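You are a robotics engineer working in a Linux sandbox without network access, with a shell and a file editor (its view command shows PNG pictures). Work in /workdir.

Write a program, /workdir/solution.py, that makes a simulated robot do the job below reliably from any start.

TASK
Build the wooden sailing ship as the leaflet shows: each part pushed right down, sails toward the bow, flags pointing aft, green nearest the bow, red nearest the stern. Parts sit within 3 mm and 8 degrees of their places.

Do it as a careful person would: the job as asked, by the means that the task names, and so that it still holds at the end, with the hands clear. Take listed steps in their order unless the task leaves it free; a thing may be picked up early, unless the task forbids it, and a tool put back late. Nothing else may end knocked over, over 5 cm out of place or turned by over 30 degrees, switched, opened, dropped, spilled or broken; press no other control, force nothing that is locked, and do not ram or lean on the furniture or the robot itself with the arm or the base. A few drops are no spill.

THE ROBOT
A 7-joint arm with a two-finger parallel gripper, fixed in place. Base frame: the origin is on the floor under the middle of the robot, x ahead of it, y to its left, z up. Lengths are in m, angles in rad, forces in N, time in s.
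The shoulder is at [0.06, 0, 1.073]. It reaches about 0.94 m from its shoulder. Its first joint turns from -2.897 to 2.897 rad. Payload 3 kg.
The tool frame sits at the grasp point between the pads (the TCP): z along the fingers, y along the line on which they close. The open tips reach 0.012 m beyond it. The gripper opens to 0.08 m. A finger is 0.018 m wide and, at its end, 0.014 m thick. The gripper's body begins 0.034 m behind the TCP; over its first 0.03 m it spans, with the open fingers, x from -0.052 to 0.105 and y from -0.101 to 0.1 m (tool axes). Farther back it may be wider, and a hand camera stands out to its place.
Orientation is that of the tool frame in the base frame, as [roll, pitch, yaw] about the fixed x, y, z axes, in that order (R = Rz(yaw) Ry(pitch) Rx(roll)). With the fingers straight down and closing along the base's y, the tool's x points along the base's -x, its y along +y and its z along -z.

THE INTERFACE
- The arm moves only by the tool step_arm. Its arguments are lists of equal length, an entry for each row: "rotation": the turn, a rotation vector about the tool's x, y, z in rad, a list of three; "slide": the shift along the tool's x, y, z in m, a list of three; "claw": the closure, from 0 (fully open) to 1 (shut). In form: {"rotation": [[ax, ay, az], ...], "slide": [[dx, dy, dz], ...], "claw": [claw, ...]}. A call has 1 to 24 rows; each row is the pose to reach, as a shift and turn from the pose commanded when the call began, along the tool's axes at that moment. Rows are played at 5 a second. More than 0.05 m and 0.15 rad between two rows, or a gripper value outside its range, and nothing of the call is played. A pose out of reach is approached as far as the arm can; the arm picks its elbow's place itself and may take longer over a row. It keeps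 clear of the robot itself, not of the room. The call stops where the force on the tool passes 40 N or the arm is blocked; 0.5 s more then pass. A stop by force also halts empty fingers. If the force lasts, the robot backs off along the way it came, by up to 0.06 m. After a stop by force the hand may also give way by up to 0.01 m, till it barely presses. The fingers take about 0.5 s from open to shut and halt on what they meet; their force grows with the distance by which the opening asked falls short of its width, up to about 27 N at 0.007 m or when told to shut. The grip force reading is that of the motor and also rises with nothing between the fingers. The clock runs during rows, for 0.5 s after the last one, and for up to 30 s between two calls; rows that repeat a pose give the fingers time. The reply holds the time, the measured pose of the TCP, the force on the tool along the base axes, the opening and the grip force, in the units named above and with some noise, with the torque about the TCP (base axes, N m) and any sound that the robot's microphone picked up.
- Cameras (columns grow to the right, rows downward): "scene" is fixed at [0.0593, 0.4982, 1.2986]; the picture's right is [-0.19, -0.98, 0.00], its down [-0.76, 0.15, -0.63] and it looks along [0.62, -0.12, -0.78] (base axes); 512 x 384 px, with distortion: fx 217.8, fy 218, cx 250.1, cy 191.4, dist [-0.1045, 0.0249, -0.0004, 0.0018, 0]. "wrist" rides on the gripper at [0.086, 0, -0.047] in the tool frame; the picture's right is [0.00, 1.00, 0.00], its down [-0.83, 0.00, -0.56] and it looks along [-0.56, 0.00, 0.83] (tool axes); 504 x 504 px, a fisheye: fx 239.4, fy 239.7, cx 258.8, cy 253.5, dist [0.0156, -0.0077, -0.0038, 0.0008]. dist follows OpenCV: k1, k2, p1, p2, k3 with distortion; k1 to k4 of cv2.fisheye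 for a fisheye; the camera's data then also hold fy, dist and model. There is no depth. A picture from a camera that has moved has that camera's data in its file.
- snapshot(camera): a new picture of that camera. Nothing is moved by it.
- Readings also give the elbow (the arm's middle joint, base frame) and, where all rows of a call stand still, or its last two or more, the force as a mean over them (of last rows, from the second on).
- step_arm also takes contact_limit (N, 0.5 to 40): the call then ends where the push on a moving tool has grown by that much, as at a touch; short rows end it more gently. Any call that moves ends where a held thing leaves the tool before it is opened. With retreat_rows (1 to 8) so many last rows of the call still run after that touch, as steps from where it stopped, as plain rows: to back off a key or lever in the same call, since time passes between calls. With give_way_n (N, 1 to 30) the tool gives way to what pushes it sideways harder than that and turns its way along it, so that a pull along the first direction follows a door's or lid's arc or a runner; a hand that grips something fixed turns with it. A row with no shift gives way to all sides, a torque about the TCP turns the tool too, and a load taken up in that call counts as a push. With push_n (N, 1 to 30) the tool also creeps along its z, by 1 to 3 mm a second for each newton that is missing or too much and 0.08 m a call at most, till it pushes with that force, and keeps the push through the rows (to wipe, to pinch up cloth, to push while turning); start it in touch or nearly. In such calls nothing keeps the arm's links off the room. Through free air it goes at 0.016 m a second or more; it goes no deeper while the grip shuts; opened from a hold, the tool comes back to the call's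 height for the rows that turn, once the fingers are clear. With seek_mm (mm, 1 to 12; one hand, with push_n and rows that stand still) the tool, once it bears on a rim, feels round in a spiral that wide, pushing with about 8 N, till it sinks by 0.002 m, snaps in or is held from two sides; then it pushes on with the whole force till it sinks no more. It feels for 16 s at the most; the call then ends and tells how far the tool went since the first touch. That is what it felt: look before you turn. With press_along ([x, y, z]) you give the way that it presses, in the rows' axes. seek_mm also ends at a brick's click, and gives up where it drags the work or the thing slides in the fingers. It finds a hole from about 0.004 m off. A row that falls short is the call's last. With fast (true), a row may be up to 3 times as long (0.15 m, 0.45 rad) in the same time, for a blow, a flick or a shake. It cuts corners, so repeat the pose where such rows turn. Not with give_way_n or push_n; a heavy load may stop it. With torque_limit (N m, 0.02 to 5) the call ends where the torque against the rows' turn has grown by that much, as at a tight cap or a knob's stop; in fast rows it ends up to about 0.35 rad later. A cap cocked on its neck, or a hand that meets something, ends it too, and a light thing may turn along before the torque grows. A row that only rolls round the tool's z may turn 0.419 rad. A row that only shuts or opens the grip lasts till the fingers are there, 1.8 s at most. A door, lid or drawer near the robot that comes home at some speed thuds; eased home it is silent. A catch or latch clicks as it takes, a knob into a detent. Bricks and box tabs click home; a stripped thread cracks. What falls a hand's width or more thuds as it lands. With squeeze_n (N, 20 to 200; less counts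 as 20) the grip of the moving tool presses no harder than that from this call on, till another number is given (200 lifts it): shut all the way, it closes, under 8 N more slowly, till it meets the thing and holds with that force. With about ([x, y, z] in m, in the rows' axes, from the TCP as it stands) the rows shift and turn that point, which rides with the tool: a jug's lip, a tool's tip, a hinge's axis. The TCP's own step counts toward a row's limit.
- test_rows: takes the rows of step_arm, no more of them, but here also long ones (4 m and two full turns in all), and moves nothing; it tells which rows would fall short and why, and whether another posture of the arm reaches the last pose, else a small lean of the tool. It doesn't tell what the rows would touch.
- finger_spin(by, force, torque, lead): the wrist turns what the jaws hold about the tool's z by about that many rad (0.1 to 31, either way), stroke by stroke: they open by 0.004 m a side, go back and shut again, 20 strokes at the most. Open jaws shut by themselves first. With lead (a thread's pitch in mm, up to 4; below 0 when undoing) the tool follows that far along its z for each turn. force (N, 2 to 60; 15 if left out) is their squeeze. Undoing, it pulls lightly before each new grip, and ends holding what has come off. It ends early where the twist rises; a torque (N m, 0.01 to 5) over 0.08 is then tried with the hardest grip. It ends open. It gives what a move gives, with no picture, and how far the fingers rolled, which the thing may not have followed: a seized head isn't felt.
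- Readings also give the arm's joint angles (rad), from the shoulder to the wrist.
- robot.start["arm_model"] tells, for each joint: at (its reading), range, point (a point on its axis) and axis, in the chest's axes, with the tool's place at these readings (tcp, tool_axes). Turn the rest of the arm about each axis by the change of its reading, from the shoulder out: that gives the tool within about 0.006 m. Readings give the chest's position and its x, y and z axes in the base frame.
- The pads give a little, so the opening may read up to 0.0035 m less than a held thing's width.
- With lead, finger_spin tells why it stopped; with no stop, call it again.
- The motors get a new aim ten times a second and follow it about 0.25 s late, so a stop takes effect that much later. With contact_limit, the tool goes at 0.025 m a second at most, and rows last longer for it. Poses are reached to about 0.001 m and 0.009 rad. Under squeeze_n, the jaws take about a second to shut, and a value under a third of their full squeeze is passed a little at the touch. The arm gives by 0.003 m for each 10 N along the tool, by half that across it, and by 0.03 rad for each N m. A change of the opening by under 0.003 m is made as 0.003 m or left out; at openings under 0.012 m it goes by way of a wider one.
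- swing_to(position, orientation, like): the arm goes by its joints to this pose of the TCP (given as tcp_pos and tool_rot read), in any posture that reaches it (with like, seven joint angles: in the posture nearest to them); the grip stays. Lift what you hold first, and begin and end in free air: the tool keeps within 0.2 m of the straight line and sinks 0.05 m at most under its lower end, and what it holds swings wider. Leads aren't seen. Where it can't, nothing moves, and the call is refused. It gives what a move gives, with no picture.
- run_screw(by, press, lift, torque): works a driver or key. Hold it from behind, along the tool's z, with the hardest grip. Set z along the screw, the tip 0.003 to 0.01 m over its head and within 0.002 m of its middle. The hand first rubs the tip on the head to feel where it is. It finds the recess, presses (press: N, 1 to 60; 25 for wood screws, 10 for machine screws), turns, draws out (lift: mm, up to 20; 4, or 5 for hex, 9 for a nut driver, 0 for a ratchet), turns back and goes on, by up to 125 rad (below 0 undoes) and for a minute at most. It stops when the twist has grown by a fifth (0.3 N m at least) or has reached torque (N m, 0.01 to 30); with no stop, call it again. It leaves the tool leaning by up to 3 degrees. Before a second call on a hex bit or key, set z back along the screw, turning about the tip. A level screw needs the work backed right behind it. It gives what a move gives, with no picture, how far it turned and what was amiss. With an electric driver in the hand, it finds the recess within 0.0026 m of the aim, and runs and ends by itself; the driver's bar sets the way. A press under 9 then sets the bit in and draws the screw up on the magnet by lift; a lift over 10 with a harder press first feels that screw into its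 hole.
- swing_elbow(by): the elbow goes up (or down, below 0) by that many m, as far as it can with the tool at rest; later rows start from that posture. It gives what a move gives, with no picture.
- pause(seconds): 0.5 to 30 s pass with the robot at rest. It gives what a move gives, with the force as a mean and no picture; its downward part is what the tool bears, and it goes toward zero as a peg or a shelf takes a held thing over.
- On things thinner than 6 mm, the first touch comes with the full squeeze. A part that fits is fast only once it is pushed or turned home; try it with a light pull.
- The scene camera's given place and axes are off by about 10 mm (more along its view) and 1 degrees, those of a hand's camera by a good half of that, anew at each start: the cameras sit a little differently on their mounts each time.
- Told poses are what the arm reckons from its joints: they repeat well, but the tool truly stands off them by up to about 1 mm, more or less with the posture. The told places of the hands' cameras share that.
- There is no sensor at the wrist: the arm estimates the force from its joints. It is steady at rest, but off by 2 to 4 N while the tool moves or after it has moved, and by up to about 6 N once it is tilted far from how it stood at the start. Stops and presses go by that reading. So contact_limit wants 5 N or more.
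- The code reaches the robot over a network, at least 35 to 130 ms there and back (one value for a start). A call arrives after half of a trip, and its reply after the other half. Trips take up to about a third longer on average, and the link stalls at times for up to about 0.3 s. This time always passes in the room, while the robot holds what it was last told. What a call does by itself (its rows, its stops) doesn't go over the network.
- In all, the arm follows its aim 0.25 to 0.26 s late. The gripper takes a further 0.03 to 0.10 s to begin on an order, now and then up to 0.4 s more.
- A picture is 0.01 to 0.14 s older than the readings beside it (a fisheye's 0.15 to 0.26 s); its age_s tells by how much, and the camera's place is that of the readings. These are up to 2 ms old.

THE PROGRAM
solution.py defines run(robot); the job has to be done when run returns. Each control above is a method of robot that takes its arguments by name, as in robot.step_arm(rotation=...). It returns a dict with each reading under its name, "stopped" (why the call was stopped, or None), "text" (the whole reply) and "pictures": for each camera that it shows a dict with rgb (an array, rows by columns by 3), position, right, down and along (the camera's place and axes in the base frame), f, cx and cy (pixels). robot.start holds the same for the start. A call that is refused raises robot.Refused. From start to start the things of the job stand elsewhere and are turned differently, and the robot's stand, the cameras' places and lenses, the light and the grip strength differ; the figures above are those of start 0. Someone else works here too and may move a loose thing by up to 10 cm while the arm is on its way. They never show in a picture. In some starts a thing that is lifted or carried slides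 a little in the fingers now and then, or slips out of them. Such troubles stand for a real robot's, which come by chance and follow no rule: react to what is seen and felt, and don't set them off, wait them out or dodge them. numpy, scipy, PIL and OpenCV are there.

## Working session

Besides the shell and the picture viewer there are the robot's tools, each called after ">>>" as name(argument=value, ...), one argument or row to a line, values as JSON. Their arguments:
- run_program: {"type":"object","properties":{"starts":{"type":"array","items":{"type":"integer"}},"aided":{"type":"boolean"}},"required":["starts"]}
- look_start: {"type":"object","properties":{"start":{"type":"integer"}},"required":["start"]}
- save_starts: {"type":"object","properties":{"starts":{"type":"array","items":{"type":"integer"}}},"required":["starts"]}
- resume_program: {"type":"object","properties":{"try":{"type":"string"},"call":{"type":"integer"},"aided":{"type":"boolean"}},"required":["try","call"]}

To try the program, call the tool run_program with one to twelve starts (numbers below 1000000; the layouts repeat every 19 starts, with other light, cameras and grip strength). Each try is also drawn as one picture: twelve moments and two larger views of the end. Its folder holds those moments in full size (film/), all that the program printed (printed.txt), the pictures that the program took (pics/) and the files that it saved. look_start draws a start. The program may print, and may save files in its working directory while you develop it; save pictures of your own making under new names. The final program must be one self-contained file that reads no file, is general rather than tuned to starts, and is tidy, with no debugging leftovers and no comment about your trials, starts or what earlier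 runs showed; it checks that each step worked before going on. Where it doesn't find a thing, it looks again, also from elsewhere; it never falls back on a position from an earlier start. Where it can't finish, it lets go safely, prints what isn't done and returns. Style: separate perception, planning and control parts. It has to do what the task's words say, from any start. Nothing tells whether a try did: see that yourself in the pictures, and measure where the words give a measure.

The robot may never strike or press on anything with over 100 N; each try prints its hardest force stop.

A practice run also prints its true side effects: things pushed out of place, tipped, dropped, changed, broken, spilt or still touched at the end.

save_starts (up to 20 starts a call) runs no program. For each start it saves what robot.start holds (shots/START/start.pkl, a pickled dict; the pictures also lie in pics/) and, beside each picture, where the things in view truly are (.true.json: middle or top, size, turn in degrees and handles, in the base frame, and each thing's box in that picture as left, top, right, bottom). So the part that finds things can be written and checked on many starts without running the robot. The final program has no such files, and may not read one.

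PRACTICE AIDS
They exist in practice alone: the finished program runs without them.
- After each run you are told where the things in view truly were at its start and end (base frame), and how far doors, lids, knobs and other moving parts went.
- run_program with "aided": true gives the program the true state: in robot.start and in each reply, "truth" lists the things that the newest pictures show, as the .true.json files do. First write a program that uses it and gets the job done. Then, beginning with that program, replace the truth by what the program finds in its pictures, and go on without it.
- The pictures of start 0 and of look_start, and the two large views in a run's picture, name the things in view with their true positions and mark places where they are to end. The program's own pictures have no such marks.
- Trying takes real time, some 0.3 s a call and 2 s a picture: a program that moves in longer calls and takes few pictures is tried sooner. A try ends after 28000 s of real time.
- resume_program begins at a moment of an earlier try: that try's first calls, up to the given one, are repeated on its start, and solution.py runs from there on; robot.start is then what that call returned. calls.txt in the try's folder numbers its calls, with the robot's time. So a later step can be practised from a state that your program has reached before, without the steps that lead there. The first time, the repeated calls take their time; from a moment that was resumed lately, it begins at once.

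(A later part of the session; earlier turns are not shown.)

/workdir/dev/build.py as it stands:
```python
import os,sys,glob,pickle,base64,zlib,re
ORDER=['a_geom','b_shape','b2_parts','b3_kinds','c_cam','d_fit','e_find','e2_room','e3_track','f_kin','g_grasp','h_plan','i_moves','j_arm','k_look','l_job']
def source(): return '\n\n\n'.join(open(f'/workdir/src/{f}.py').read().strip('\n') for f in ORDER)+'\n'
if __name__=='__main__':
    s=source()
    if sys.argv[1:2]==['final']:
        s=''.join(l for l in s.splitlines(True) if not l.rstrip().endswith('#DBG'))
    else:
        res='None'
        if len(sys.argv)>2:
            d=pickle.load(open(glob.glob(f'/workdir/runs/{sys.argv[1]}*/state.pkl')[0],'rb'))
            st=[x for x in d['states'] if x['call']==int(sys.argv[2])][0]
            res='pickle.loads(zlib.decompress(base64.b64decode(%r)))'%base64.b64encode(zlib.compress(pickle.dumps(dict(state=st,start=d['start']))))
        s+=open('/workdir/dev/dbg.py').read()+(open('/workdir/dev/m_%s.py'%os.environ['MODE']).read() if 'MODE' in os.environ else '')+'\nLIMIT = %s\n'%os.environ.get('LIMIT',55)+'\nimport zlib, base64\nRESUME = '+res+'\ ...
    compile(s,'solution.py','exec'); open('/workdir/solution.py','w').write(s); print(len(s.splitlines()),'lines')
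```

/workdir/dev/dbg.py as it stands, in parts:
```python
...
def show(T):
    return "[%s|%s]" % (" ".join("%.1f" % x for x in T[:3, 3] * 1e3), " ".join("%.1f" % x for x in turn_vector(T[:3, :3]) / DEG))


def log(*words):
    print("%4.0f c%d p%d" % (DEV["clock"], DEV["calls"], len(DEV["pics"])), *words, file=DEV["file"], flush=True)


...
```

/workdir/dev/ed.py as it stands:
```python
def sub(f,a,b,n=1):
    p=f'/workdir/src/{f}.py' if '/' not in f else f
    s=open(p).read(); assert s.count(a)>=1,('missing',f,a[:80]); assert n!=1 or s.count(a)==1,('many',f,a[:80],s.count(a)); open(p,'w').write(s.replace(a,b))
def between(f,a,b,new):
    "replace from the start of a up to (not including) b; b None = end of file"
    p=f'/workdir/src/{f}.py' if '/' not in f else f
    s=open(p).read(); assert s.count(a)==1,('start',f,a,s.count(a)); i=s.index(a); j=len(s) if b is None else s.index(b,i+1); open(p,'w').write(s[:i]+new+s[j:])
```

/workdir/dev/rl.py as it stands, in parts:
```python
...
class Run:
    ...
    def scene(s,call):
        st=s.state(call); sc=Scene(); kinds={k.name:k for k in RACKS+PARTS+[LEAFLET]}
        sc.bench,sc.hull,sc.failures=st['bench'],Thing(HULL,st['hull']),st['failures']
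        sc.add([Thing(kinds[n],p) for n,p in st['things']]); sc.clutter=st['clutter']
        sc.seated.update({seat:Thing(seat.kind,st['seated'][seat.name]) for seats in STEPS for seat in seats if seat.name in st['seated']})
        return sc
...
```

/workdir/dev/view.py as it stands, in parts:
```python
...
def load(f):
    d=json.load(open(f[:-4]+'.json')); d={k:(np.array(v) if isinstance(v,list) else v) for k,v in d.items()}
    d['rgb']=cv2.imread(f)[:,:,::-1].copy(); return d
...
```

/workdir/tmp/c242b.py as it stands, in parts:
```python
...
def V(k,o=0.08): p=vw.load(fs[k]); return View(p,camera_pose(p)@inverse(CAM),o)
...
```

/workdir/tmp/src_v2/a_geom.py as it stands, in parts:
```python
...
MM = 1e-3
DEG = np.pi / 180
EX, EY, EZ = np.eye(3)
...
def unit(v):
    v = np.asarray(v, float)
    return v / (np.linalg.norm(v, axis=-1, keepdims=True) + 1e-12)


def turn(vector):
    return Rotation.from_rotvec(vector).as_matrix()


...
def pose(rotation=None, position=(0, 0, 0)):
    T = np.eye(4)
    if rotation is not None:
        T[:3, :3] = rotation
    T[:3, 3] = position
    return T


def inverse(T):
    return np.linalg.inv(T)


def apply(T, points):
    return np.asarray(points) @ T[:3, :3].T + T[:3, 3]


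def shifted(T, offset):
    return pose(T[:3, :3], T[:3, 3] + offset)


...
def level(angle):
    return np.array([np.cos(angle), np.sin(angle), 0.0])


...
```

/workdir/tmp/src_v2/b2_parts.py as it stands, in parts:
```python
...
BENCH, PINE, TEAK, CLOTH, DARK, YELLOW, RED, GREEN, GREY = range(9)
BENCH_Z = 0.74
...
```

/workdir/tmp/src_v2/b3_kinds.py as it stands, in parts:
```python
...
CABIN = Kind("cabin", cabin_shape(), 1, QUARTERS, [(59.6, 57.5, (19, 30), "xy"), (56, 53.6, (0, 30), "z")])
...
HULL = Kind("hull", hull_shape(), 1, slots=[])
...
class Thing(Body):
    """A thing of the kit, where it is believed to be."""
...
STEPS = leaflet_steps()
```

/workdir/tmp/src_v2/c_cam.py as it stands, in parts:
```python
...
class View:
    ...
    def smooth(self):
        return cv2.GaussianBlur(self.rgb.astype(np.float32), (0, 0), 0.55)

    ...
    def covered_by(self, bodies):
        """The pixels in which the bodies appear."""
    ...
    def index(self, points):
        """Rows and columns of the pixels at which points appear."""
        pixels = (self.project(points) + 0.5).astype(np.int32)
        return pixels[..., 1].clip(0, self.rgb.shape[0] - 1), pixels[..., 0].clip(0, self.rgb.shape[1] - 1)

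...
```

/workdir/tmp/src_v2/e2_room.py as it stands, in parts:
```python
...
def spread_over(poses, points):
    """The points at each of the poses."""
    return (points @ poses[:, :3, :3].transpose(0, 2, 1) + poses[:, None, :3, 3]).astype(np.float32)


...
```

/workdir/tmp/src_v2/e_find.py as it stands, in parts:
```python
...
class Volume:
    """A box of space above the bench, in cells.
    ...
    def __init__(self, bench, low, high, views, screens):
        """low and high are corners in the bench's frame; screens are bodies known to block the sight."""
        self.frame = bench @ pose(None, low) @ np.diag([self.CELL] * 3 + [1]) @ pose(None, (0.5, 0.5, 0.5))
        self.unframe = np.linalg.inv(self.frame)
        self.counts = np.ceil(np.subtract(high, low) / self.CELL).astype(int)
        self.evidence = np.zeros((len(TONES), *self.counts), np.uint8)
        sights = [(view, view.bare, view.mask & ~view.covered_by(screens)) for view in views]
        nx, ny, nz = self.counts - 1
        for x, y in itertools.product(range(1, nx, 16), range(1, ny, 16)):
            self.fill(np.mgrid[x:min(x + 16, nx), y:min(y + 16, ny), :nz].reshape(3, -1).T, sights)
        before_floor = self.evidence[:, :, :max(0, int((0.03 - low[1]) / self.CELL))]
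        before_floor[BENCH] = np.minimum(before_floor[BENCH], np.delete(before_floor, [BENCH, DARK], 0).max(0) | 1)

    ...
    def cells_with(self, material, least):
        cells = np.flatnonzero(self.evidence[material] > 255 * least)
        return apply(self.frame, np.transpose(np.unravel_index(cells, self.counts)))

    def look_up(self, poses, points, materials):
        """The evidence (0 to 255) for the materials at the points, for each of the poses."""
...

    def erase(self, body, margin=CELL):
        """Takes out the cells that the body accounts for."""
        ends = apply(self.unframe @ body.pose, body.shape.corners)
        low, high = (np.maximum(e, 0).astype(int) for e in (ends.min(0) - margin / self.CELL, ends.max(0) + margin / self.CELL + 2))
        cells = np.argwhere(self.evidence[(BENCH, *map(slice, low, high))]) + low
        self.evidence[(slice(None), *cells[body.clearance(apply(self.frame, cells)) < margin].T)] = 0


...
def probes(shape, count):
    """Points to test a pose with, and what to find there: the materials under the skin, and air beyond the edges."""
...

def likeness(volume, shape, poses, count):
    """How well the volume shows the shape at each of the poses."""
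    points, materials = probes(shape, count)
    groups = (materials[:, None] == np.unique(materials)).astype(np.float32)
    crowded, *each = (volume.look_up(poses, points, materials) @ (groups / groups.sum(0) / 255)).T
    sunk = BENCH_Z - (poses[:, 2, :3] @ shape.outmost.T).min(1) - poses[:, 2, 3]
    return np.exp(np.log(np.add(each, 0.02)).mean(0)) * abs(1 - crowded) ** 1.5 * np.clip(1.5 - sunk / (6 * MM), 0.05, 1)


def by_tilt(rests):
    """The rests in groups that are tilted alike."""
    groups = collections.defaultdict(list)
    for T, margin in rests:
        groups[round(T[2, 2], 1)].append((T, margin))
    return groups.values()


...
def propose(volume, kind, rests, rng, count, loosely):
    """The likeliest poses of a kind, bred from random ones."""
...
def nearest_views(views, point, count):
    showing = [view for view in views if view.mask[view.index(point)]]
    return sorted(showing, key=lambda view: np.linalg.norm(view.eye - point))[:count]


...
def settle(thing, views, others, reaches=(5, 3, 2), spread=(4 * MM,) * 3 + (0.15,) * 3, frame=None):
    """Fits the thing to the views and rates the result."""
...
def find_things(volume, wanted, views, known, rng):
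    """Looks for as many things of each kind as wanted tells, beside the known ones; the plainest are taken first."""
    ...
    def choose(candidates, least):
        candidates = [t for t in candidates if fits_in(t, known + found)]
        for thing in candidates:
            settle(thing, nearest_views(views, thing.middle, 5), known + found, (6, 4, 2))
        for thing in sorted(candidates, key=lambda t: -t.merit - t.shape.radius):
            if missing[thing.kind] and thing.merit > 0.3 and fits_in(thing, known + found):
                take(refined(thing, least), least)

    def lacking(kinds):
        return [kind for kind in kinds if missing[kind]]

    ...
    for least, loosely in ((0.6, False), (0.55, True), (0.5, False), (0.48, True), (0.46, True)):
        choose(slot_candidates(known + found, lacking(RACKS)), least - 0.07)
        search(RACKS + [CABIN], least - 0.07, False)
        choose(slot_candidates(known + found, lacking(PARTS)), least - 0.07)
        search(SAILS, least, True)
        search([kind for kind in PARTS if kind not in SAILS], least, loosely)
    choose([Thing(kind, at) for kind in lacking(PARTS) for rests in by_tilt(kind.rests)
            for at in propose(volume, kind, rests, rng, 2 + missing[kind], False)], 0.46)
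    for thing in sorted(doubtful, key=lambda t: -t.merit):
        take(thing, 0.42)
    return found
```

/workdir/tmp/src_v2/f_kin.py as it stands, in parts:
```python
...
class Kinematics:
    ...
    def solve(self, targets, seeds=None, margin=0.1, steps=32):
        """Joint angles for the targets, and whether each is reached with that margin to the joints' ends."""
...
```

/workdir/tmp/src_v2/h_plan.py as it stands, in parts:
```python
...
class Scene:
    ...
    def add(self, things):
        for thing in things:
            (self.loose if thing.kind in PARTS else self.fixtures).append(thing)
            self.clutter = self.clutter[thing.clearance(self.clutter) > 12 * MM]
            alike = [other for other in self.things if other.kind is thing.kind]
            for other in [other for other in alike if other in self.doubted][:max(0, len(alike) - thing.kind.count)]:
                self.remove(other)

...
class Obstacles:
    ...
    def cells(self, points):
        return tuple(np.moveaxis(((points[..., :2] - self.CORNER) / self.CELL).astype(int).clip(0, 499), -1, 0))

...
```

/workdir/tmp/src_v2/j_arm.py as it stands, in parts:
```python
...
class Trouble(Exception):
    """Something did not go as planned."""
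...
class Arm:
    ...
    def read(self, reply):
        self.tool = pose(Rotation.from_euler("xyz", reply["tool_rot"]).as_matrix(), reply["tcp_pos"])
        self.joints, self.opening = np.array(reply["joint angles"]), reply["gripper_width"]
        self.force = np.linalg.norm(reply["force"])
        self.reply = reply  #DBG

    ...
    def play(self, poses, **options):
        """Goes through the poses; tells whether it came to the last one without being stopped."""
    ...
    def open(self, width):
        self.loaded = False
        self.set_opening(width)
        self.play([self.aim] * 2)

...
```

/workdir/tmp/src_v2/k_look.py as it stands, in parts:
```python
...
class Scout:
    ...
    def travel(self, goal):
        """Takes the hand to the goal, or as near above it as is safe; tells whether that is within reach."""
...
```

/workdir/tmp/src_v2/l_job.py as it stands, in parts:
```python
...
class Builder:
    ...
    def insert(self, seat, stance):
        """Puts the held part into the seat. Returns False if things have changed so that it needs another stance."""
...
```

View /workdir/tmp/v.png

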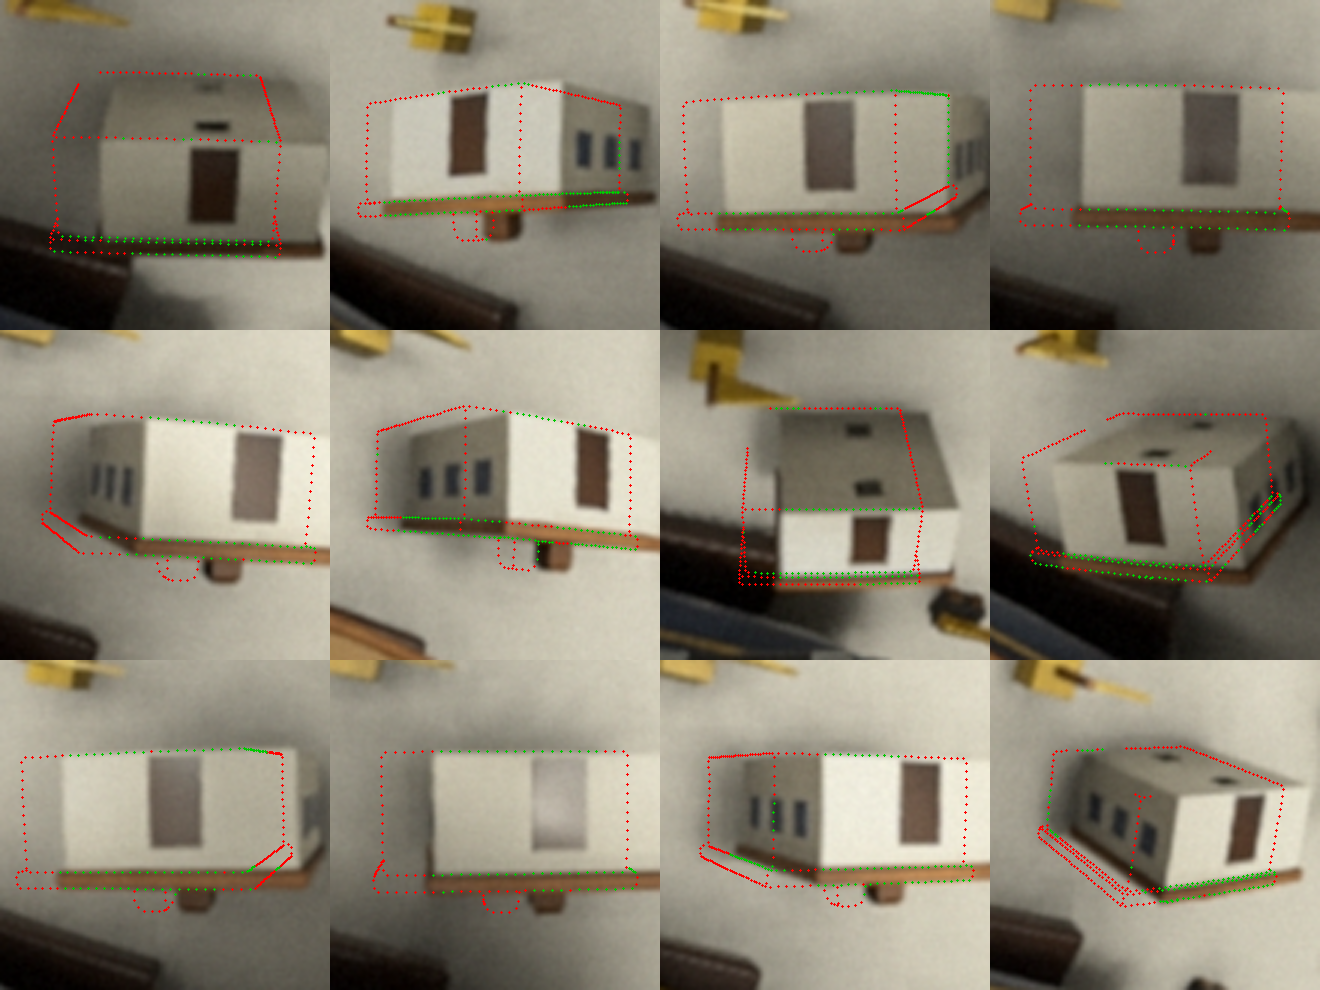

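```bash
cd /workdir; cat > tmp/c242d.py <<'E'
exec(open('tmp/c242b.py').read().split("if __name__")[0])
vs=[V(k,0) for k in range(38,44)]
P=pickle.load(open('tmp/c242_true.pkl','rb'))
res=[settle(Thing(CABIN,P@pose(None,(0,y*MM,0))@pose(turn(EZ*a*DEG))),vs,things,(6,4,2)) for y in (-12,12) for a in (0,90,180,270)]
res.sort(key=lambda t:-t.merit)
for t in res: print(round(t.merit,2),t.middle,t.pose[2,:3],t.pose[:3,2])
t=res[0]; pickle.dump(t.pose,open('tmp/c242_true2.pkl','wb'))
for ks in (range(38,44),range(44,50),range(50,71)):
  vs=[V(k,0) for k in ks]
  m=apply(inverse(bench),mid)[:2]
  vol=Volume(bench,(*(m-.18),0),(*(m+.18),.15),vs,[hull])
  for x in things: vol.erase(x)
  print('likeness',likeness(vol,CABIN.shape,t.pose[None],200), len(vol.cells_with(TEAK,0.4)), settle(Thing(CABIN,t.pose),nearest_views(vs,t.middle,5),things).merit)
  for loosely in (False,True):
    ps=propose(vol,CABIN,CABIN.rests,rng,4,loosely)
    print([(np.round(apply(p,CABIN.shape.middle),3).tolist(),round(p[2,2],1),likeness(vol,CABIN.shape,p[None],200).round(2)[0]) for p in ps])
  for rests in by_tilt(CABIN.rests):
    ps=propose(vol,CABIN,rests,rng,3,False)
    print('  ',[(np.round(apply(p,CABIN.shape.middle),3).tolist(),round(p[2,2],1),likeness(vol,CABIN.shape,p[None],200).round(2)[0]) for p in ps])
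E
python tmp/c242d.py
```

```text
0.6 [0.345 0.582 0.769] [ 0.997 -0.001  0.075] [0.48  0.874 0.075]
0.53 [0.345 0.582 0.769] [-0.997 -0.     0.073] [0.479 0.875 0.073]
0.5 [0.345 0.583 0.769] [ 0.033 -0.997  0.069] [0.482 0.874 0.069]
0.46 [0.345 0.582 0.769] [-0.038  0.997  0.068] [0.482 0.873 0.068]
0.33 [0.362 0.573 0.768] [ 0.996 -0.061  0.069] [0.471 0.879 0.069]
0.33 [0.361 0.574 0.767] [-0.995  0.07   0.069] [0.469 0.88  0.069]
0.29 [0.363 0.573 0.769] [-0.049 -0.997  0.067] [0.472 0.879 0.067]
0.28 [0.363 0.573 0.769] [0.058 0.996 0.068] [0.47  0.88  0.068]
likeness [0.328] 22260 0.596264056370855
[([0.425, 0.76, 0.769], np.float64(0.1), np.float64(0.47)), ([0.395, 0.783, 0.768], np.float64(0.1), np.float64(0.44)), ([0.194, 0.631, 0.769], np.float64(0.1), np.float64(0.43)), ([0.361, 0.78, 0.768], np.float64(0.1), np.float64(0.43))]
[([0.374, 0.77, 0.779], np.float64(-0.6), np.float64(0.55)), ([0.423, 0.759, 0.778], np.float64(-0.1), np.float64(0.54)), ([0.395, 0.746, 0.801], np.float64(-1.0), np.float64(0.48)), ([0.374, 0.744, 0.774], np.float64(0.7), np.float64(0.48))]
   [([0.424, 0.762, 0.769], np.float64(0.1), np.float64(0.47)), ([0.394, 0.779, 0.768], np.float64(0.1), np.float64(0.45)), ([0.362, 0.778, 0.768], np.float64(0.1), np.float64(0.43))]
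   [([0.371, 0.784, 0.759], np.float64(1.0), np.float64(0.42)), ([0.213, 0.608, 0.759], np.float64(1.0), np.float64(0.42)), ([0.411, 0.759, 0.759], np.float64(1.0), np.float64(0.37))]
   [([0.374, 0.811, 0.757], np.float64(-1.0), np.float64(0.13))]
likeness [0.192] 28916 0.5624409689107998
[([0.369, 0.788, 0.759], np.float64(1.0), np.float64(0.44)), ([0.394, 0.783, 0.769], np.float64(0.1), np.float64(0.39)), ([0.346, 0.772, 0.768], np.float64(0.1), np.float64(0.35)), ([0.377, 0.762, 0.768], np.float64(0.1), np.float64(0.34))]
[([0.369, 0.77, 0.779], np.float64(-0.7), np.float64(0.56)), ([0.348, 0.788, 0.853], np.float64(0.0), np.float64(0.53)), ([0.351, 0.786, 0.791], np.float64(0.1), np.float64(0.52)), ([0.372, 0.793, 0.766], np.float64(1.0), np.float64(0.4))]
   [([0.399, 0.779, 0.768], np.float64(0.1), np.float64(0.39)), ([0.369, 0.796, 0.769], np.float64(0.1), np.float64(0.39)), ([0.24, 0.58, 0.768], np.float64(0.1), np.float64(0.34))]
   [([0.367, 0.787, 0.759], np.float64(1.0), np.float64(0.45)), ([0.392, 0.771, 0.759], np.float64(1.0), np.float64(0.31)), ([0.209, 0.602, 0.759], np.float64(1.0), np.float64(0.3))]
   [([0.371, 0.81, 0.757], np.float64(-1.0), np.float64(0.16)), ([0.363, 0.77, 0.757], np.float64(-1.0), np.float64(0.13)), ([0.322, 0.793, 0.757], np.float64(-1.0), np.float64(0.13))]
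likeness [0.158] 14045 0.6127852794052715
[([0.21, 0.61, 0.759], np.float64(1.0), np.float64(0.5)), ([0.408, 0.774, 0.768], np.float64(0.1), np.float64(0.47)), ([0.409, 0.748, 0.768], np.float64(0.1), np.float64(0.47)), ([0.184, 0.606, 0.768], np.float64(0.1), np.float64(0.46))]
[([0.209, 0.608, 0.768], np.float64(-1.0), np.float64(0.6)), ([0.412, 0.753, 0.784], np.float64(-0.5), np.float64(0.58)), ([0.387, 0.749, 0.773], np.float64(0.5), np.float64(0.58)), ([0.388, 0.763, 0.795], np.float64(-0.4), np.float64(0.56))]
   [([0.409, 0.747, 0.768], np.float64(0.1), np.float64(0.47)), ([0.408, 0.775, 0.768], np.float64(0.1), np.float64(0.47)), ([0.195, 0.629, 0.769], np.float64(0.1), np.float64(0.46))]
   [([0.211, 0.61, 0.759], np.float64(1.0), np.float64(0.5)), ([0.189, 0.627, 0.759], np.float64(1.0), np.float64(0.39)), ([0.374, 0.799, 0.759], np.float64(1.0), np.float64(0.39))]
   []
```

```bash
cd /workdir; cat dev/ed.py; python - <<'E'
import sys; sys.path.insert(0,'dev')
import re
p='src/e_find.py'; s=open(p).read()
old=s[s.index('def likeness(volume, shape, poses, count):'):s.index('def by_tilt')]
s=s.replace(old,'''class Glimpses:
    """Stands in for a volume where the cabin has fallen over: its walls pass for the bench, so the volume lacks it."""

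    def __init__(self, volume, views, known):
        self.cells = apply(volume.frame, np.argwhere(np.ones((*volume.counts[:2], 20)))).astype(np.float32)
        self.sights = [(view, view.mask & ~view.covered_by(known), self.cues(view)) for view in views]

    @staticmethod
    def cues(view):
        """For each pixel, how well it fits the roof, a wall and an edge."""
        logs = np.log(view.smooth.sum(2) + 20)
        edges = np.hypot(*np.gradient(logs))
        edges = cv2.GaussianBlur(cv2.dilate(np.clip(edges / 0.04 - 0.3, 0, 1), np.ones((2, 2))), (0, 0), 1.5)
        return np.dstack([view.materials[..., TEAK], 255 - view.materials[..., [PINE, TEAK]].max(2), 255 * edges]).astype(np.uint8)

    def cells_with(self, material, _):
        votes = sum((clear & (view.materials[..., material] > 128))[view.index(self.cells)].astype(np.uint8)
                    for view, clear, _ in self.sights)
        return self.cells[votes > 1]

    def likeness(self, shape, poses, count):
        picks = np.concatenate([np.flatnonzero(shape.skin_materials == m)[:share * count // 4] for m, share in ((TEAK, 3), (GREY, 1))])
        edges = np.random.default_rng(0).permutation(len(shape.edge_points))[:count]
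        points = np.r_[shape.skin_points[picks], shape.edge_points[edges]]
        normals = np.r_[shape.skin_normals[picks], unit(shape.edge_left + shape.edge_right)[edges]]
        cue = np.r_[shape.skin_materials[picks] == GREY, np.full(len(edges), 2)].astype(int)
        groups, found = (cue[:, None] == np.arange(3)).astype(np.float32), []
        for some in np.array_split(poses, len(poses) * len(points) // 200000 + 1):
            places, total, weight = spread_over(some, points), 0, count / 20
            for view, clear, cues in self.sights:
                rays = unit(((view.eye - some[:, None, :3, 3]) @ some[:, :3, :3])[:, 0] - shape.middle)
                at = view.index(places)
                seen = clear[at] * np.clip(rays @ normals.T + (cue == 2) / 2 - 0.1, 0, 0.5)
                total, weight = total + (seen * cues[(*at, cue)]) @ groups / 255, weight + seen @ groups
            found.append(np.prod(total / weight, 1))
        return np.concatenate(found) ** 0.5


''')
s=s.replace('''    def erase(self, body, margin=CELL):''','''    def likeness(self, shape, poses, count):
        """How well the volume shows the shape at each of the poses, going by about count probes of either sort."""
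        points, materials = probes(shape, count)
        groups = (materials[:, None] == np.unique(materials)).astype(np.float32)
        crowded, *each = (self.look_up(poses, points, materials) @ (groups / groups.sum(0) / 255)).T
        sunk = BENCH_Z - (poses[:, 2, :3] @ shape.outmost.T).min(1) - poses[:, 2, 3]
        return np.exp(np.log(np.add(each, 0.02)).mean(0)) * abs(1 - crowded) ** 1.5 * np.clip(1.5 - sunk / (6 * MM), 0.05, 1)

    def erase(self, body, margin=CELL):''')
s=s.replace('likeness(volume, shape, poses,','volume.likeness(shape, poses,')
open(p,'w').write(s)
E
grep -n "likeness" src/*.py | head -20
cat > tmp/c242e.py <<'E'
exec(open('tmp/c242b.py').read().split("if __name__")[0])
t=Thing(CABIN,pickle.load(open('tmp/c242_true2.pkl','rb')))
for ks in (range(38,44),range(44,50),range(50,71)):
  vs=[V(k,0) for k in ks]
  m=apply(inverse(bench),mid)[:2]
  r=np.array((.18,.18) if len(vs)<10 else (.7,.33))
  vol=Volume(bench,(*(m-r),0),(*(m+r),.15),vs,[hull])
  t0=time.time(); g=Glimpses(vol,vs,things)
  print('likeness',g.likeness(CABIN.shape,t.pose[None],200),g.likeness(CABIN.shape,t.pose[None],30), len(g.cells), len(g.cells_with(TEAK,0.4)),time.time()-t0)
  for rests in by_tilt(CABIN.rests):
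    t0=time.time()
    ps=propose(g,CABIN,rests,rng,4,False)
    print('  ',[(np.round(apply(p,CABIN.shape.middle),3).tolist(),float(round(p[2,2],1)),float(g.likeness(CABIN.shape,p[None],200).round(2)[0])) for p in ps],'%.1f'%(time.time()-t0))
E
python tmp/c242e.py
```

```text
def sub(f,a,b,n=1):
    p=f'/workdir/src/{f}.py' if '/' not in f else f
    s=open(p).read(); assert s.count(a)>=1,('missing',f,a[:80]); assert n!=1 or s.count(a)==1,('many',f,a[:80],s.count(a)); open(p,'w').write(s.replace(a,b))
def between(f,a,b,new):
    "replace from the start of a up to (not including) b; b None = end of file"
    p=f'/workdir/src/{f}.py' if '/' not in f else f
    s=open(p).read(); assert s.count(a)==1,('start',f,a,s.count(a)); i=s.index(a); j=len(s) if b is None else s.index(b,i+1); open(p,'w').write(s[:i]+new+s[j:])
src/e3_track.py:114:        likeness = [self.shading(at, view) @ self.first_shading for at in poses] if self.swings else [0]
src/e3_track.py:115:        best = np.argmax(likeness)
src/e3_track.py:116:        if best > 2: log("  swung %.2f %.2f" % (likeness[0], likeness[best]), show(poses[best] @ inverse(at)), off_truth(Thing(self.kind, view.tool @ poses[best])))  #DBG
src/e3_track.py:117:        return poses[best] if likeness[best] > 0.6 else at
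src/e_find.py:64:    def likeness(self, shape, poses, count):
src/e_find.py:114:    def likeness(self, shape, poses, count):
src/e_find.py:167:    scores = volume.likeness(shape, poses, 30)
src/e_find.py:177:        scores = volume.likeness(shape, poses, 80 if step > 3 else 200)
likeness [0.637] [0.608] 288000 2125 0.4249136447906494
   [([0.345, 0.582, 0.769], 0.1, 0.64), ([0.344, 0.583, 0.769], 0.1, 0.63), ([0.52, 0.639, 0.769], 0.1, 0.42), ([0.373, 0.569, 0.769], 0.1, 0.41)] 2.4
   [([0.427, 0.604, 0.759], 1.0, 0.27), ([0.407, 0.662, 0.759], 1.0, 0.27), ([0.412, 0.634, 0.759], 1.0, 0.25), ([0.36, 0.584, 0.759], 1.0, 0.22)] 1.8
   [([0.367, 0.624, 0.757], -1.0, 0.32), ([0.402, 0.595, 0.757], -1.0, 0.3), ([0.414, 0.626, 0.757], -1.0, 0.29), ([0.341, 0.569, 0.757], -1.0, 0.28)] 2.2
likeness [0.595] [0.664] 288000 1930 0.4921567440032959
   [([0.345, 0.582, 0.769], 0.1, 0.66), ([0.544, 0.618, 0.769], 0.1, 0.44), ([0.345, 0.582, 0.769], 0.1, 0.61), ([0.518, 0.648, 0.768], 0.1, 0.38)] 1.9
   [([0.421, 0.612, 0.759], 1.0, 0.32), ([0.374, 0.601, 0.759], 1.0, 0.25), ([0.406, 0.637, 0.759], 1.0, 0.25), ([0.43, 0.597, 0.759], 1.0, 0.31)] 1.7
   [([0.37, 0.62, 0.757], -1.0, 0.35), ([0.395, 0.648, 0.757], -1.0, 0.3), ([0.394, 0.61, 0.757], -1.0, 0.29), ([0.418, 0.634, 0.757], -1.0, 0.28)] 2.1
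likeness [0.621] [0.575] 2054800 73960 7.03259539604187
   [([0.345, 0.582, 0.769], 0.1, 0.66), ([0.177, 0.934, 0.768], 0.1, 0.58), ([0.779, 0.514, 0.769], 0.1, 0.58), ([0.158, 0.895, 0.768], 0.1, 0.58)] 9.4
   [([0.813, 0.537, 0.759], 1.0, 0.67), ([0.835, 0.521, 0.759], 1.0, 0.6), ([0.172, 0.894, 0.759], 1.0, 0.53), ([0.794, 0.563, 0.759], 1.0, 0.51)] 10.5
   [([0.123, 0.966, 0.757], -1.0, 0.54), ([0.156, 0.966, 0.757], -1.0, 0.52), ([0.199, 0.93, 0.757], -1.0, 0.51), ([0.171, 1.095, 0.757], -1.0, 0.49)] 12.7
```

```bash
cd /workdir; python - <<'E'
import sys; sys.path.insert(0,'dev')
from ed import *
sub('e_find','''        self.counts = np.ceil(np.subtract(high, low) / self.CELL).astype(int)
''','''        self.counts, self.screens = np.ceil(np.subtract(high, low) / self.CELL).astype(int), screens
''')
between('e_find','''    def __init__(self, volume, views, known):''','''    @staticmethod''','''    def __init__(self, volume, views, known):
        nx, ny, _ = volume.counts
        self.cells = apply(volume.frame, np.mgrid[:nx:2, :ny:2, :46].reshape(3, -1).T).astype(np.float32)
        screens = volume.screens + [thing for thing in known if thing.kind is not HULL]
        self.sights = [(view, view.mask & ~view.covered_by(screens), self.cues(view)) for view in views]

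''')
sub('e_find','''    for thing in sorted(doubtful, key=lambda t: -t.merit):
''','''    if missing[CABIN]:
        glimpses = Glimpses(volume, views, known + found)
        for loosely in (False, True):
            choose([Thing(kind, at) for kind in lacking([CABIN]) for rests in by_tilt(kind.rests)
                    for at in propose(glimpses, kind, rests, rng, 4, loosely)], 0.46)
    for thing in sorted(doubtful, key=lambda t: -t.merit):
''')
E
cat > dev/m_cabin.py <<'E'


DROP_RNG = np.random.default_rng(os.getpid())
DROPPED = collections.Counter()
STEPS[:] = [STEPS[0], [STEPS[1][1]]]
plain_take = Builder.take


def dropping_take(self, thing, stance, views):
    plain_take(self, thing, stance, views)
    if thing.kind is CABIN and DROPPED[CABIN] < DROPPED.setdefault("n", DROP_RNG.integers(1, 3)):
        DROPPED[CABIN] += 1
        arm, hold = self.arm, self.scout.hold
        for _ in range(60):
            goal = arm.tool.copy()
            goal[:2, 3] += DROP_RNG.uniform(0.0, 0.3) * (self.scene.hull.middle - goal[:3, 3])[:2]
            goal[2, 3] += DROP_RNG.uniform(0.0, 0.04)
            goal[:3, :3] = turn(level(DROP_RNG.uniform(0, 6.28)) * DROP_RNG.uniform(50, 100) * DEG) @ goal[:3, :3]
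            up = (goal @ hold.at)[2, 2]
            if goal[2, 2] < -0.35 and up < (0.6 if thing.pose[2, 2] > 0.9 else -0.75) and self.scout.kin.solve([shifted(goal, 0.08 * EZ)], margin=0.3)[1][0] and self.scout.travel(goal):
                break
        log("DROP", thing.kind.name, show(arm.tool), "up %.2f" % (arm.tool @ hold.at)[2, 2])
        arm.open(0.08)
        arm.play([arm.aim] * 3)
        raise Trouble("dropped for practice")


Builder.take = dropping_take
E
cat > tmp/c242f.py <<'E'
exec(open('tmp/c242b.py').read().split("if __name__")[0])
for ks in (range(38,44),range(44,50),range(50,71)):
  vs=[V(k,0) for k in ks]
  m=apply(inverse(bench),mid)[:2]
  r=np.array((.18,.18) if len(vs)<10 else (.7,.33))
  vol=Volume(bench,(*(m-r),0),(*(m+r),.15),vs,[hull])
  for x in things: vol.erase(x)
  t0=time.time(); f=find_things(vol,collections.Counter({CABIN:1}),vs,things,rng)
  print([(t.middle,t.pose[2,:3],round(t.merit,2)) for t in f],time.time()-t0)
E
python tmp/c242f.py; cat src/i_moves.py; MODE=cabin LIMIT=12 python dev/build.py
```

```text
[(array([0.345, 0.582, 0.769]), array([ 0.997, -0.001,  0.074]), np.float64(0.6))] 12.992436647415161
[(array([0.345, 0.582, 0.769]), array([-0.998, -0.003,  0.07 ]), np.float64(0.57))] 12.52554965019226
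[(array([0.345, 0.582, 0.769]), array([ 0.997, -0.001,  0.082]), np.float64(0.6))] 33.10982942581177


# =============================================================================
# Planning: moves
# =============================================================================

# The part to take and how. With a seat, it is meant for that seat; direct tells whether it gets there in this grasp.
# With a drag, the part is only pulled over the bench by so much.
Move = collections.namedtuple("Move", "cost thing stance seat direct drag", defaults=[None, None, None, False, None])
NO_MOVE = Move(np.inf)


class Planner:
    def __init__(self, kin, scene):
        self.kin, self.scene = kin, scene

    def seat_poses(self, seat):
        return [self.scene.hull.pose @ T for T in seat.poses]

    def seat_site(self, seat, grasps, without=()):
        return Site(self.kin, seat.kind, self.seat_poses(seat), grasps, self.scene.obstacles(without))

    def pick_site(self, thing, without=(), more=(), grasps=None):
        grasps = grasps_of(thing.kind) if grasps is None else grasps
        return Site(self.kin, thing.kind, [thing.pose], grasps, self.scene.obstacles([thing, *without], more))

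    def tipping(self, thing, without=(), more=()):
        """The stance from which to tip over a sail that stands on its back, or None; its width is zero."""
        if not on_its_back(thing.kind, thing.pose):
            return None
        obstacles, (fallen, paths) = self.scene.obstacles([thing, *without], more), tipping_push(thing)
        fallen, stances = Body(thing.shape, fallen), []
        others = [other for other in self.scene.loose if other is not thing and other not in without]
        at_the_edge = self.scene.on_bench(fallen.middle)[1] < 0.02
        if at_the_edge or any(fallen.clearance(other.skin).min() < 6 * MM for other in others):
            return None
        for path in paths:
            grasps = Grasps(inverse(thing.pose) @ path, *np.zeros((2, len(path))))
            site = Site(self.kin, thing.kind, [thing.pose], grasps, obstacles)
            if np.isfinite(cost := site.costs(range(len(path))).max()):
                stances.append(site.stance(0))
                stances[-1].cost = cost + 0.5 * abs(thing.pose[:3, 2] @ path[0][:3, 1])
        return min(stances, key=lambda stance: stance.cost, default=None)

    def dragging(self, thing):
        """The best move that drags a part which cannot be taken toward the open."""
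        best, grasps, obstacles = NO_MOVE, nips(thing), self.scene.obstacles([thing])
        start, nearby = self.pick_site(thing, grasps=grasps), obstacles.near(thing.middle, 0.2)
        for way in (length * level(angle) for angle in np.arange(0, 360, 30) * DEG for length in (0.05, 0.09)):
            bodies = [Body(thing.shape, shifted(thing.pose, share * way)) for share in (0.3, 0.65, 1)]
            if all(body.clearance(nearby).min(initial=1) > 0 for body in bodies):
                siting = self.siting(thing.kind, bodies[-1].middle, obstacles.floor_plan(0.04)[obstacles.cells(bodies[-1].middle)])
                end = Site(self.kin, thing.kind, [bodies[-1].pose], grasps, obstacles)
                stance, cost = best_pick(start, 4 * siting, end, best.cost)
                best = Move(cost, thing, stance, drag=way) if stance else best
        return best

    def siting(self, kind, spots, room):
        """The cost of spots with this room to tall things: a part lies best in the open, well on the bench, in easy reach."""
        inward, reach = self.scene.on_bench(spots)[..., 1], np.linalg.norm((spots - self.kin.shoulder)[..., :2], axis=-1)
        return ramp(room, 0.15, 0.06) + ramp(inward - kind.shape.radius, 0.08, 0.03) + ramp(abs(reach - 0.53), 0, 0.25)

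    def finishing(self, kind, site=None):
        """For each grasp, the cost of putting the part into the seat at the site; with no site, of holding it upright."""
        return tilt_cost(grasps_of(kind).poses) if site is None else site.costs(range(len(site.grasps))).min(0)

    def impatience(self, kind):
        """Each detour that was made already makes a further one look dearer."""
        return 0.6 * self.scene.detours[kind] ** 2

    def values(self, kind, finishing):
        from_rest, by_rest = regrasp_values(kind, finishing)
        return from_rest, by_rest + self.impatience(kind)

    def covering(self, thing):
        """The loose parts that lie over this one."""
        def lies_over(other):
            points = apply(other.pose, other.shape.rough)
            points = points[thing.clearance(points) > 1.5 * MM]
            return thing.hides(thing.middle - 5 * EZ, points).sum() > 2

        return [other for other in neighbours(thing, self.scene.loose, 0.0) if lies_over(other)]

    def in_the_way(self, move):
        """The loose parts that hinder the hand in the move."""
        tool, others = move.stance.tool, [other for other in self.scene.loose if other is not move.thing]
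        shifts = np.outer(RISE, tool[2, :3])
        shifts = np.r_[shifts, shifts + move.stance.way @ tool[:3, :3]]
        rooms = [hand_room(apply(inverse(tool) @ other.pose, other.shape.rough), move.stance.width, shifts) for other in others]
        return [others[k] for k in np.argsort(rooms) if rooms[k] < 0.5]

    def best_move(self, pairs, without=(), more=(), limit=np.inf):
        """The cheapest way to begin with one of the pairs of a part and its seat; with no seat, the part is put aside."""
        def weigh(thing, seat, site, onward, then=None):
            nonlocal best
            stance, cost = best_pick(site, onward + delays[seat], then, best.cost)
            if stance:
                best = Move(cost, thing, stance, seat, then is not None)

        best = NO_MOVE._replace(cost=limit)
        sites = {thing: self.pick_site(thing, without, more) for thing in dict(pairs)}
        delays = {seat: 0.4 * k for k, seat in enumerate(dict.fromkeys(seat for _, seat in pairs))}
        targets = {seat: seat and self.seat_site(seat, grasps_of(seat.kind), sites) for seat in delays}
        values = functools.cache(lambda kind, seat: self.values(kind, self.finishing(kind, targets[seat])))
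        for thing, seat in pairs:
            if seat:
                weigh(thing, seat, sites[thing], 0.0, targets[seat])
        for thing, seat in pairs:
            if best.cost > MOVE_COST + 1 + delays[seat]:
                weigh(thing, seat, sites[thing], values(thing.kind, seat)[1])
                if stance := self.tipping(thing, without, more):
                    onward = values(thing.kind, seat)[0][leaning_rest(thing.kind)]
                    cost = stance.cost + onward + delays[seat] + MOVE_COST * (1 if seat else 2)
                    best = min(best, Move(cost, thing, stance, seat, False), key=lambda move: move.cost)
        for thing, seat in pairs:
            if best.cost > MOVE_COST + 3 + delays[seat] and not racked(thing):
                grasps, rests, costs = makeshifts(thing)
                onward = (costs + values(thing.kind, seat)[0][rests]).min(1) + MOVE_COST + self.impatience(thing.kind)
                weigh(thing, seat, self.pick_site(thing, without, more, grasps), onward)
        return best if best.thing else NO_MOVE

    def next_move(self, pairs, depth=2):
        """The best move for one of the pairs, or one that puts aside a part which is in the way."""
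        best = self.best_move([(thing, seat) for thing, seat in pairs if not self.covering(thing)])
        for thing, seat in dict(pairs[::-1]).items():
            if depth and best.cost > 2 * MOVE_COST + 1:
                free = self.best_move([(thing, seat)], self.scene.loose, limit=best.cost - MOVE_COST)
                blockers = list(dict.fromkeys(self.covering(thing) + self.in_the_way(free))) if free.thing else []
                for blocker in blockers[:2]:
                    first = self.next_move([(blocker, None)], depth - 1)
                    cost = free.cost + first.cost + MOVE_COST * (len(blockers) - 1)
                    best = min(best, first._replace(cost=cost), key=lambda move: move.cost)
        return best

    def move_toward(self, seats):
        """The best move toward filling one of the seats. At need it pulls a part from under another, or goes closer to things."""
        pairs = [(thing, seat) for seat in seats for thing in self.scene.loose if thing.kind is seat.kind]
        pairs = [pair for pair in pairs if globals().get("DEV", {}).get("only", pair[0]) is pair[0]]  #DBG
        best, caution = NO_MOVE, 1.0
        ways = (self.next_move, 1.0, 0), (self.next_move, 0.1, 6), (self.best_move, 1.0, 15), (self.best_move, 0.1, 20)
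        for plan, self.scene.caution, risk in ways:
            if best.cost > risk + 2 * MOVE_COST and (move := plan(pairs)).cost + risk < best.cost:
                best, caution = move._replace(cost=move.cost + risk), self.scene.caution
        self.scene.caution = caution
        return best

    def drag_out(self, things):
        """The best move that drags out one of the parts; at need the hand goes closer to things."""
        for self.scene.caution, thing in itertools.product((1.0, 0.1), things):
            if (move := self.dragging(thing)).thing:
                return move
        self.scene.caution = 1.0
        return NO_MOVE

    def precaution(self, seats):
        """A move that puts aside a part which would be hard to get at once these seats are filled."""
        coming = self.scene.as_seated(seats)
        for thing in self.scene.loose:
            if any(np.linalg.norm((thing.middle - part.middle)[:2]) < 0.13 + part.shape.radius for part in coming):
                finishing = self.finishing(thing.kind)
                onward = np.minimum(finishing, regrasp_values(thing.kind, finishing)[1])
                later = best_pick(self.pick_site(thing, self.scene.loose, coming), onward)[1]
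                if later > MOVE_COST + 1:
                    later = min(later, self.best_move([(thing, None)], self.scene.loose, coming, later).cost)
                    if self.best_move([(thing, None)], self.scene.loose, limit=later - 1.5).thing:
                        move = self.next_move([(thing, None)])
                        if move.thing:
                            return move
        return NO_MOVE

    def free_places(self, kind, obstacles, covered, hand):
        """A few good places on the bench for each heading, with their costs, for a part that covers these points.

        hand: the points of the hand that lays it there.
        """
        along = self.scene.on_bench(self.scene.hull.middle)[0]
        grid = np.mgrid[along - 0.45:along + 0.45:0.01, 0.05:0.4:0.01, 0:1].reshape(3, -1).T
        spots = apply(self.scene.bench, grid)
        low, siting = obstacles.floor_plan(MM), self.siting(kind, spots, obstacles.floor_plan(0.04)[obstacles.cells(spots)])
        siting += sum(ramp(np.linalg.norm((spots - place)[:, :2], axis=1), 0.14, 0.07) for place in self.scene.cleared)
        heights = cv2.dilate(obstacles.heights, np.ones((5, 5)))
        covered, hand = thinned(covered * (1, 1, 0), 8 * MM), thinned(hand[hand[:, 2] < 0.12], 0.025)
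        for R in (turn(EZ * yaw * DEG) for yaw in range(0, 360, 30)):
            room = low[obstacles.cells(spots[:, None] + covered @ R.T)].min(1)
            costs = siting + ramp(room, 0.035, 0.016) + 20 * (room < 8 * MM)
            ranks = costs + 5 * (heights[obstacles.cells(spots[:, None] + hand @ R.T)] > BENCH_Z + hand[:, 2] - 4 * MM).any(1)
            for _ in range(6):
                best = ranks.argmin()
                yield pose(R, spots[best]), costs[best]
                ranks[np.linalg.norm(spots - spots[best], axis=1) < 0.06] = np.inf

    def releases(self, kind, grasp, from_rest):
        """A few good ways to let the held part go (its pose over the bench, its rest, the cost), and the grasps they take."""
        if by_flap(kind, grasp)[0]:
            return [(on_hub_edge(grasp), leaning_rest(kind), 0)], rolling_path(grasp).only([0, -1])
        heights, rests, costs = (table[0] for table in lay_options(kind, grasp))
        totals = np.minimum(costs, 30) + np.minimum(from_rest[rests], 20) * (1 + self.scene.detours[kind] / 4)
        leans = {*np.argsort(totals)[:2], *(np.argmin(totals + weight * tilt_cost(LEANING)) for weight in (1, 3, 10, 1000))}
        return [(pose(LEANING[k, :3, :3] @ grasp.poses[0, :3, :3].T, heights[k] * EZ), rests[k], totals[k] - tilt_cost(LEANING[k]))
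                for k in leans], grasp

    def lay_down(self, kind, grasp, seat=None):
        """The stance in which to lay the held part on the bench, and the pose to which it should come; it is meant for the seat."""
        finishing = self.finishing(kind, seat and self.seat_site(seat, grasps_of(kind)))
        from_rest, by_rest = self.values(kind, finishing)
        releases, grasps = self.releases(kind, grasp, from_rest)
        coming = self.scene.as_seated(itertools.chain(*STEPS) if seat is None else [])
        crowd, options = self.scene.obstacles(more=coming), []
        for at, rest, cost in releases:
            fallen = shifted(toppled(kind, at, kind.rests[rest][0]), -BENCH_Z * EZ)
            poses = pose(None, -apply(fallen, kind.centre) * (1, 1, 0)) @ [shifted(at, 0.1 * MM * EZ), fallen]
            covered, hand = spread_over(poses, kind.shape.rough), spread_over(poses[0] @ grasps.poses, PALM.rough)
            for place, siting in self.free_places(kind, crowd, np.concatenate(covered), np.concatenate(hand)):
                options.append((*place @ poses, rest, cost + siting))
        site = Site(self.kin, kind, [at for at, *_ in options], grasps, self.scene.obstacles())
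        costs = site.costs(range(len(grasps))).max(1) + [cost for *_, cost in options]
        best, least = (None, None), np.inf
        for k in np.argsort(costs)[:40]:
            if costs[k] < least - 0.3:
                _, fallen, rest, _ = options[k]
                thing = Thing(kind, squared(kind, fallen))
                onward = best_pick(self.pick_site(thing, more=coming), np.minimum(finishing, by_rest), limit=from_rest[rest] + 4)[1]
                if stance := self.tipping(thing, more=coming):
                    onward = min(onward, stance.cost + MOVE_COST + from_rest[leaning_rest(kind)])
                cost = costs[k] + np.clip(np.nan_to_num(onward - min(from_rest[rest], 20)), 0, 5)
                if cost < least:
                    best, least = (site.stances[k, 0], thing.pose), cost
        return best
3194 lines
```

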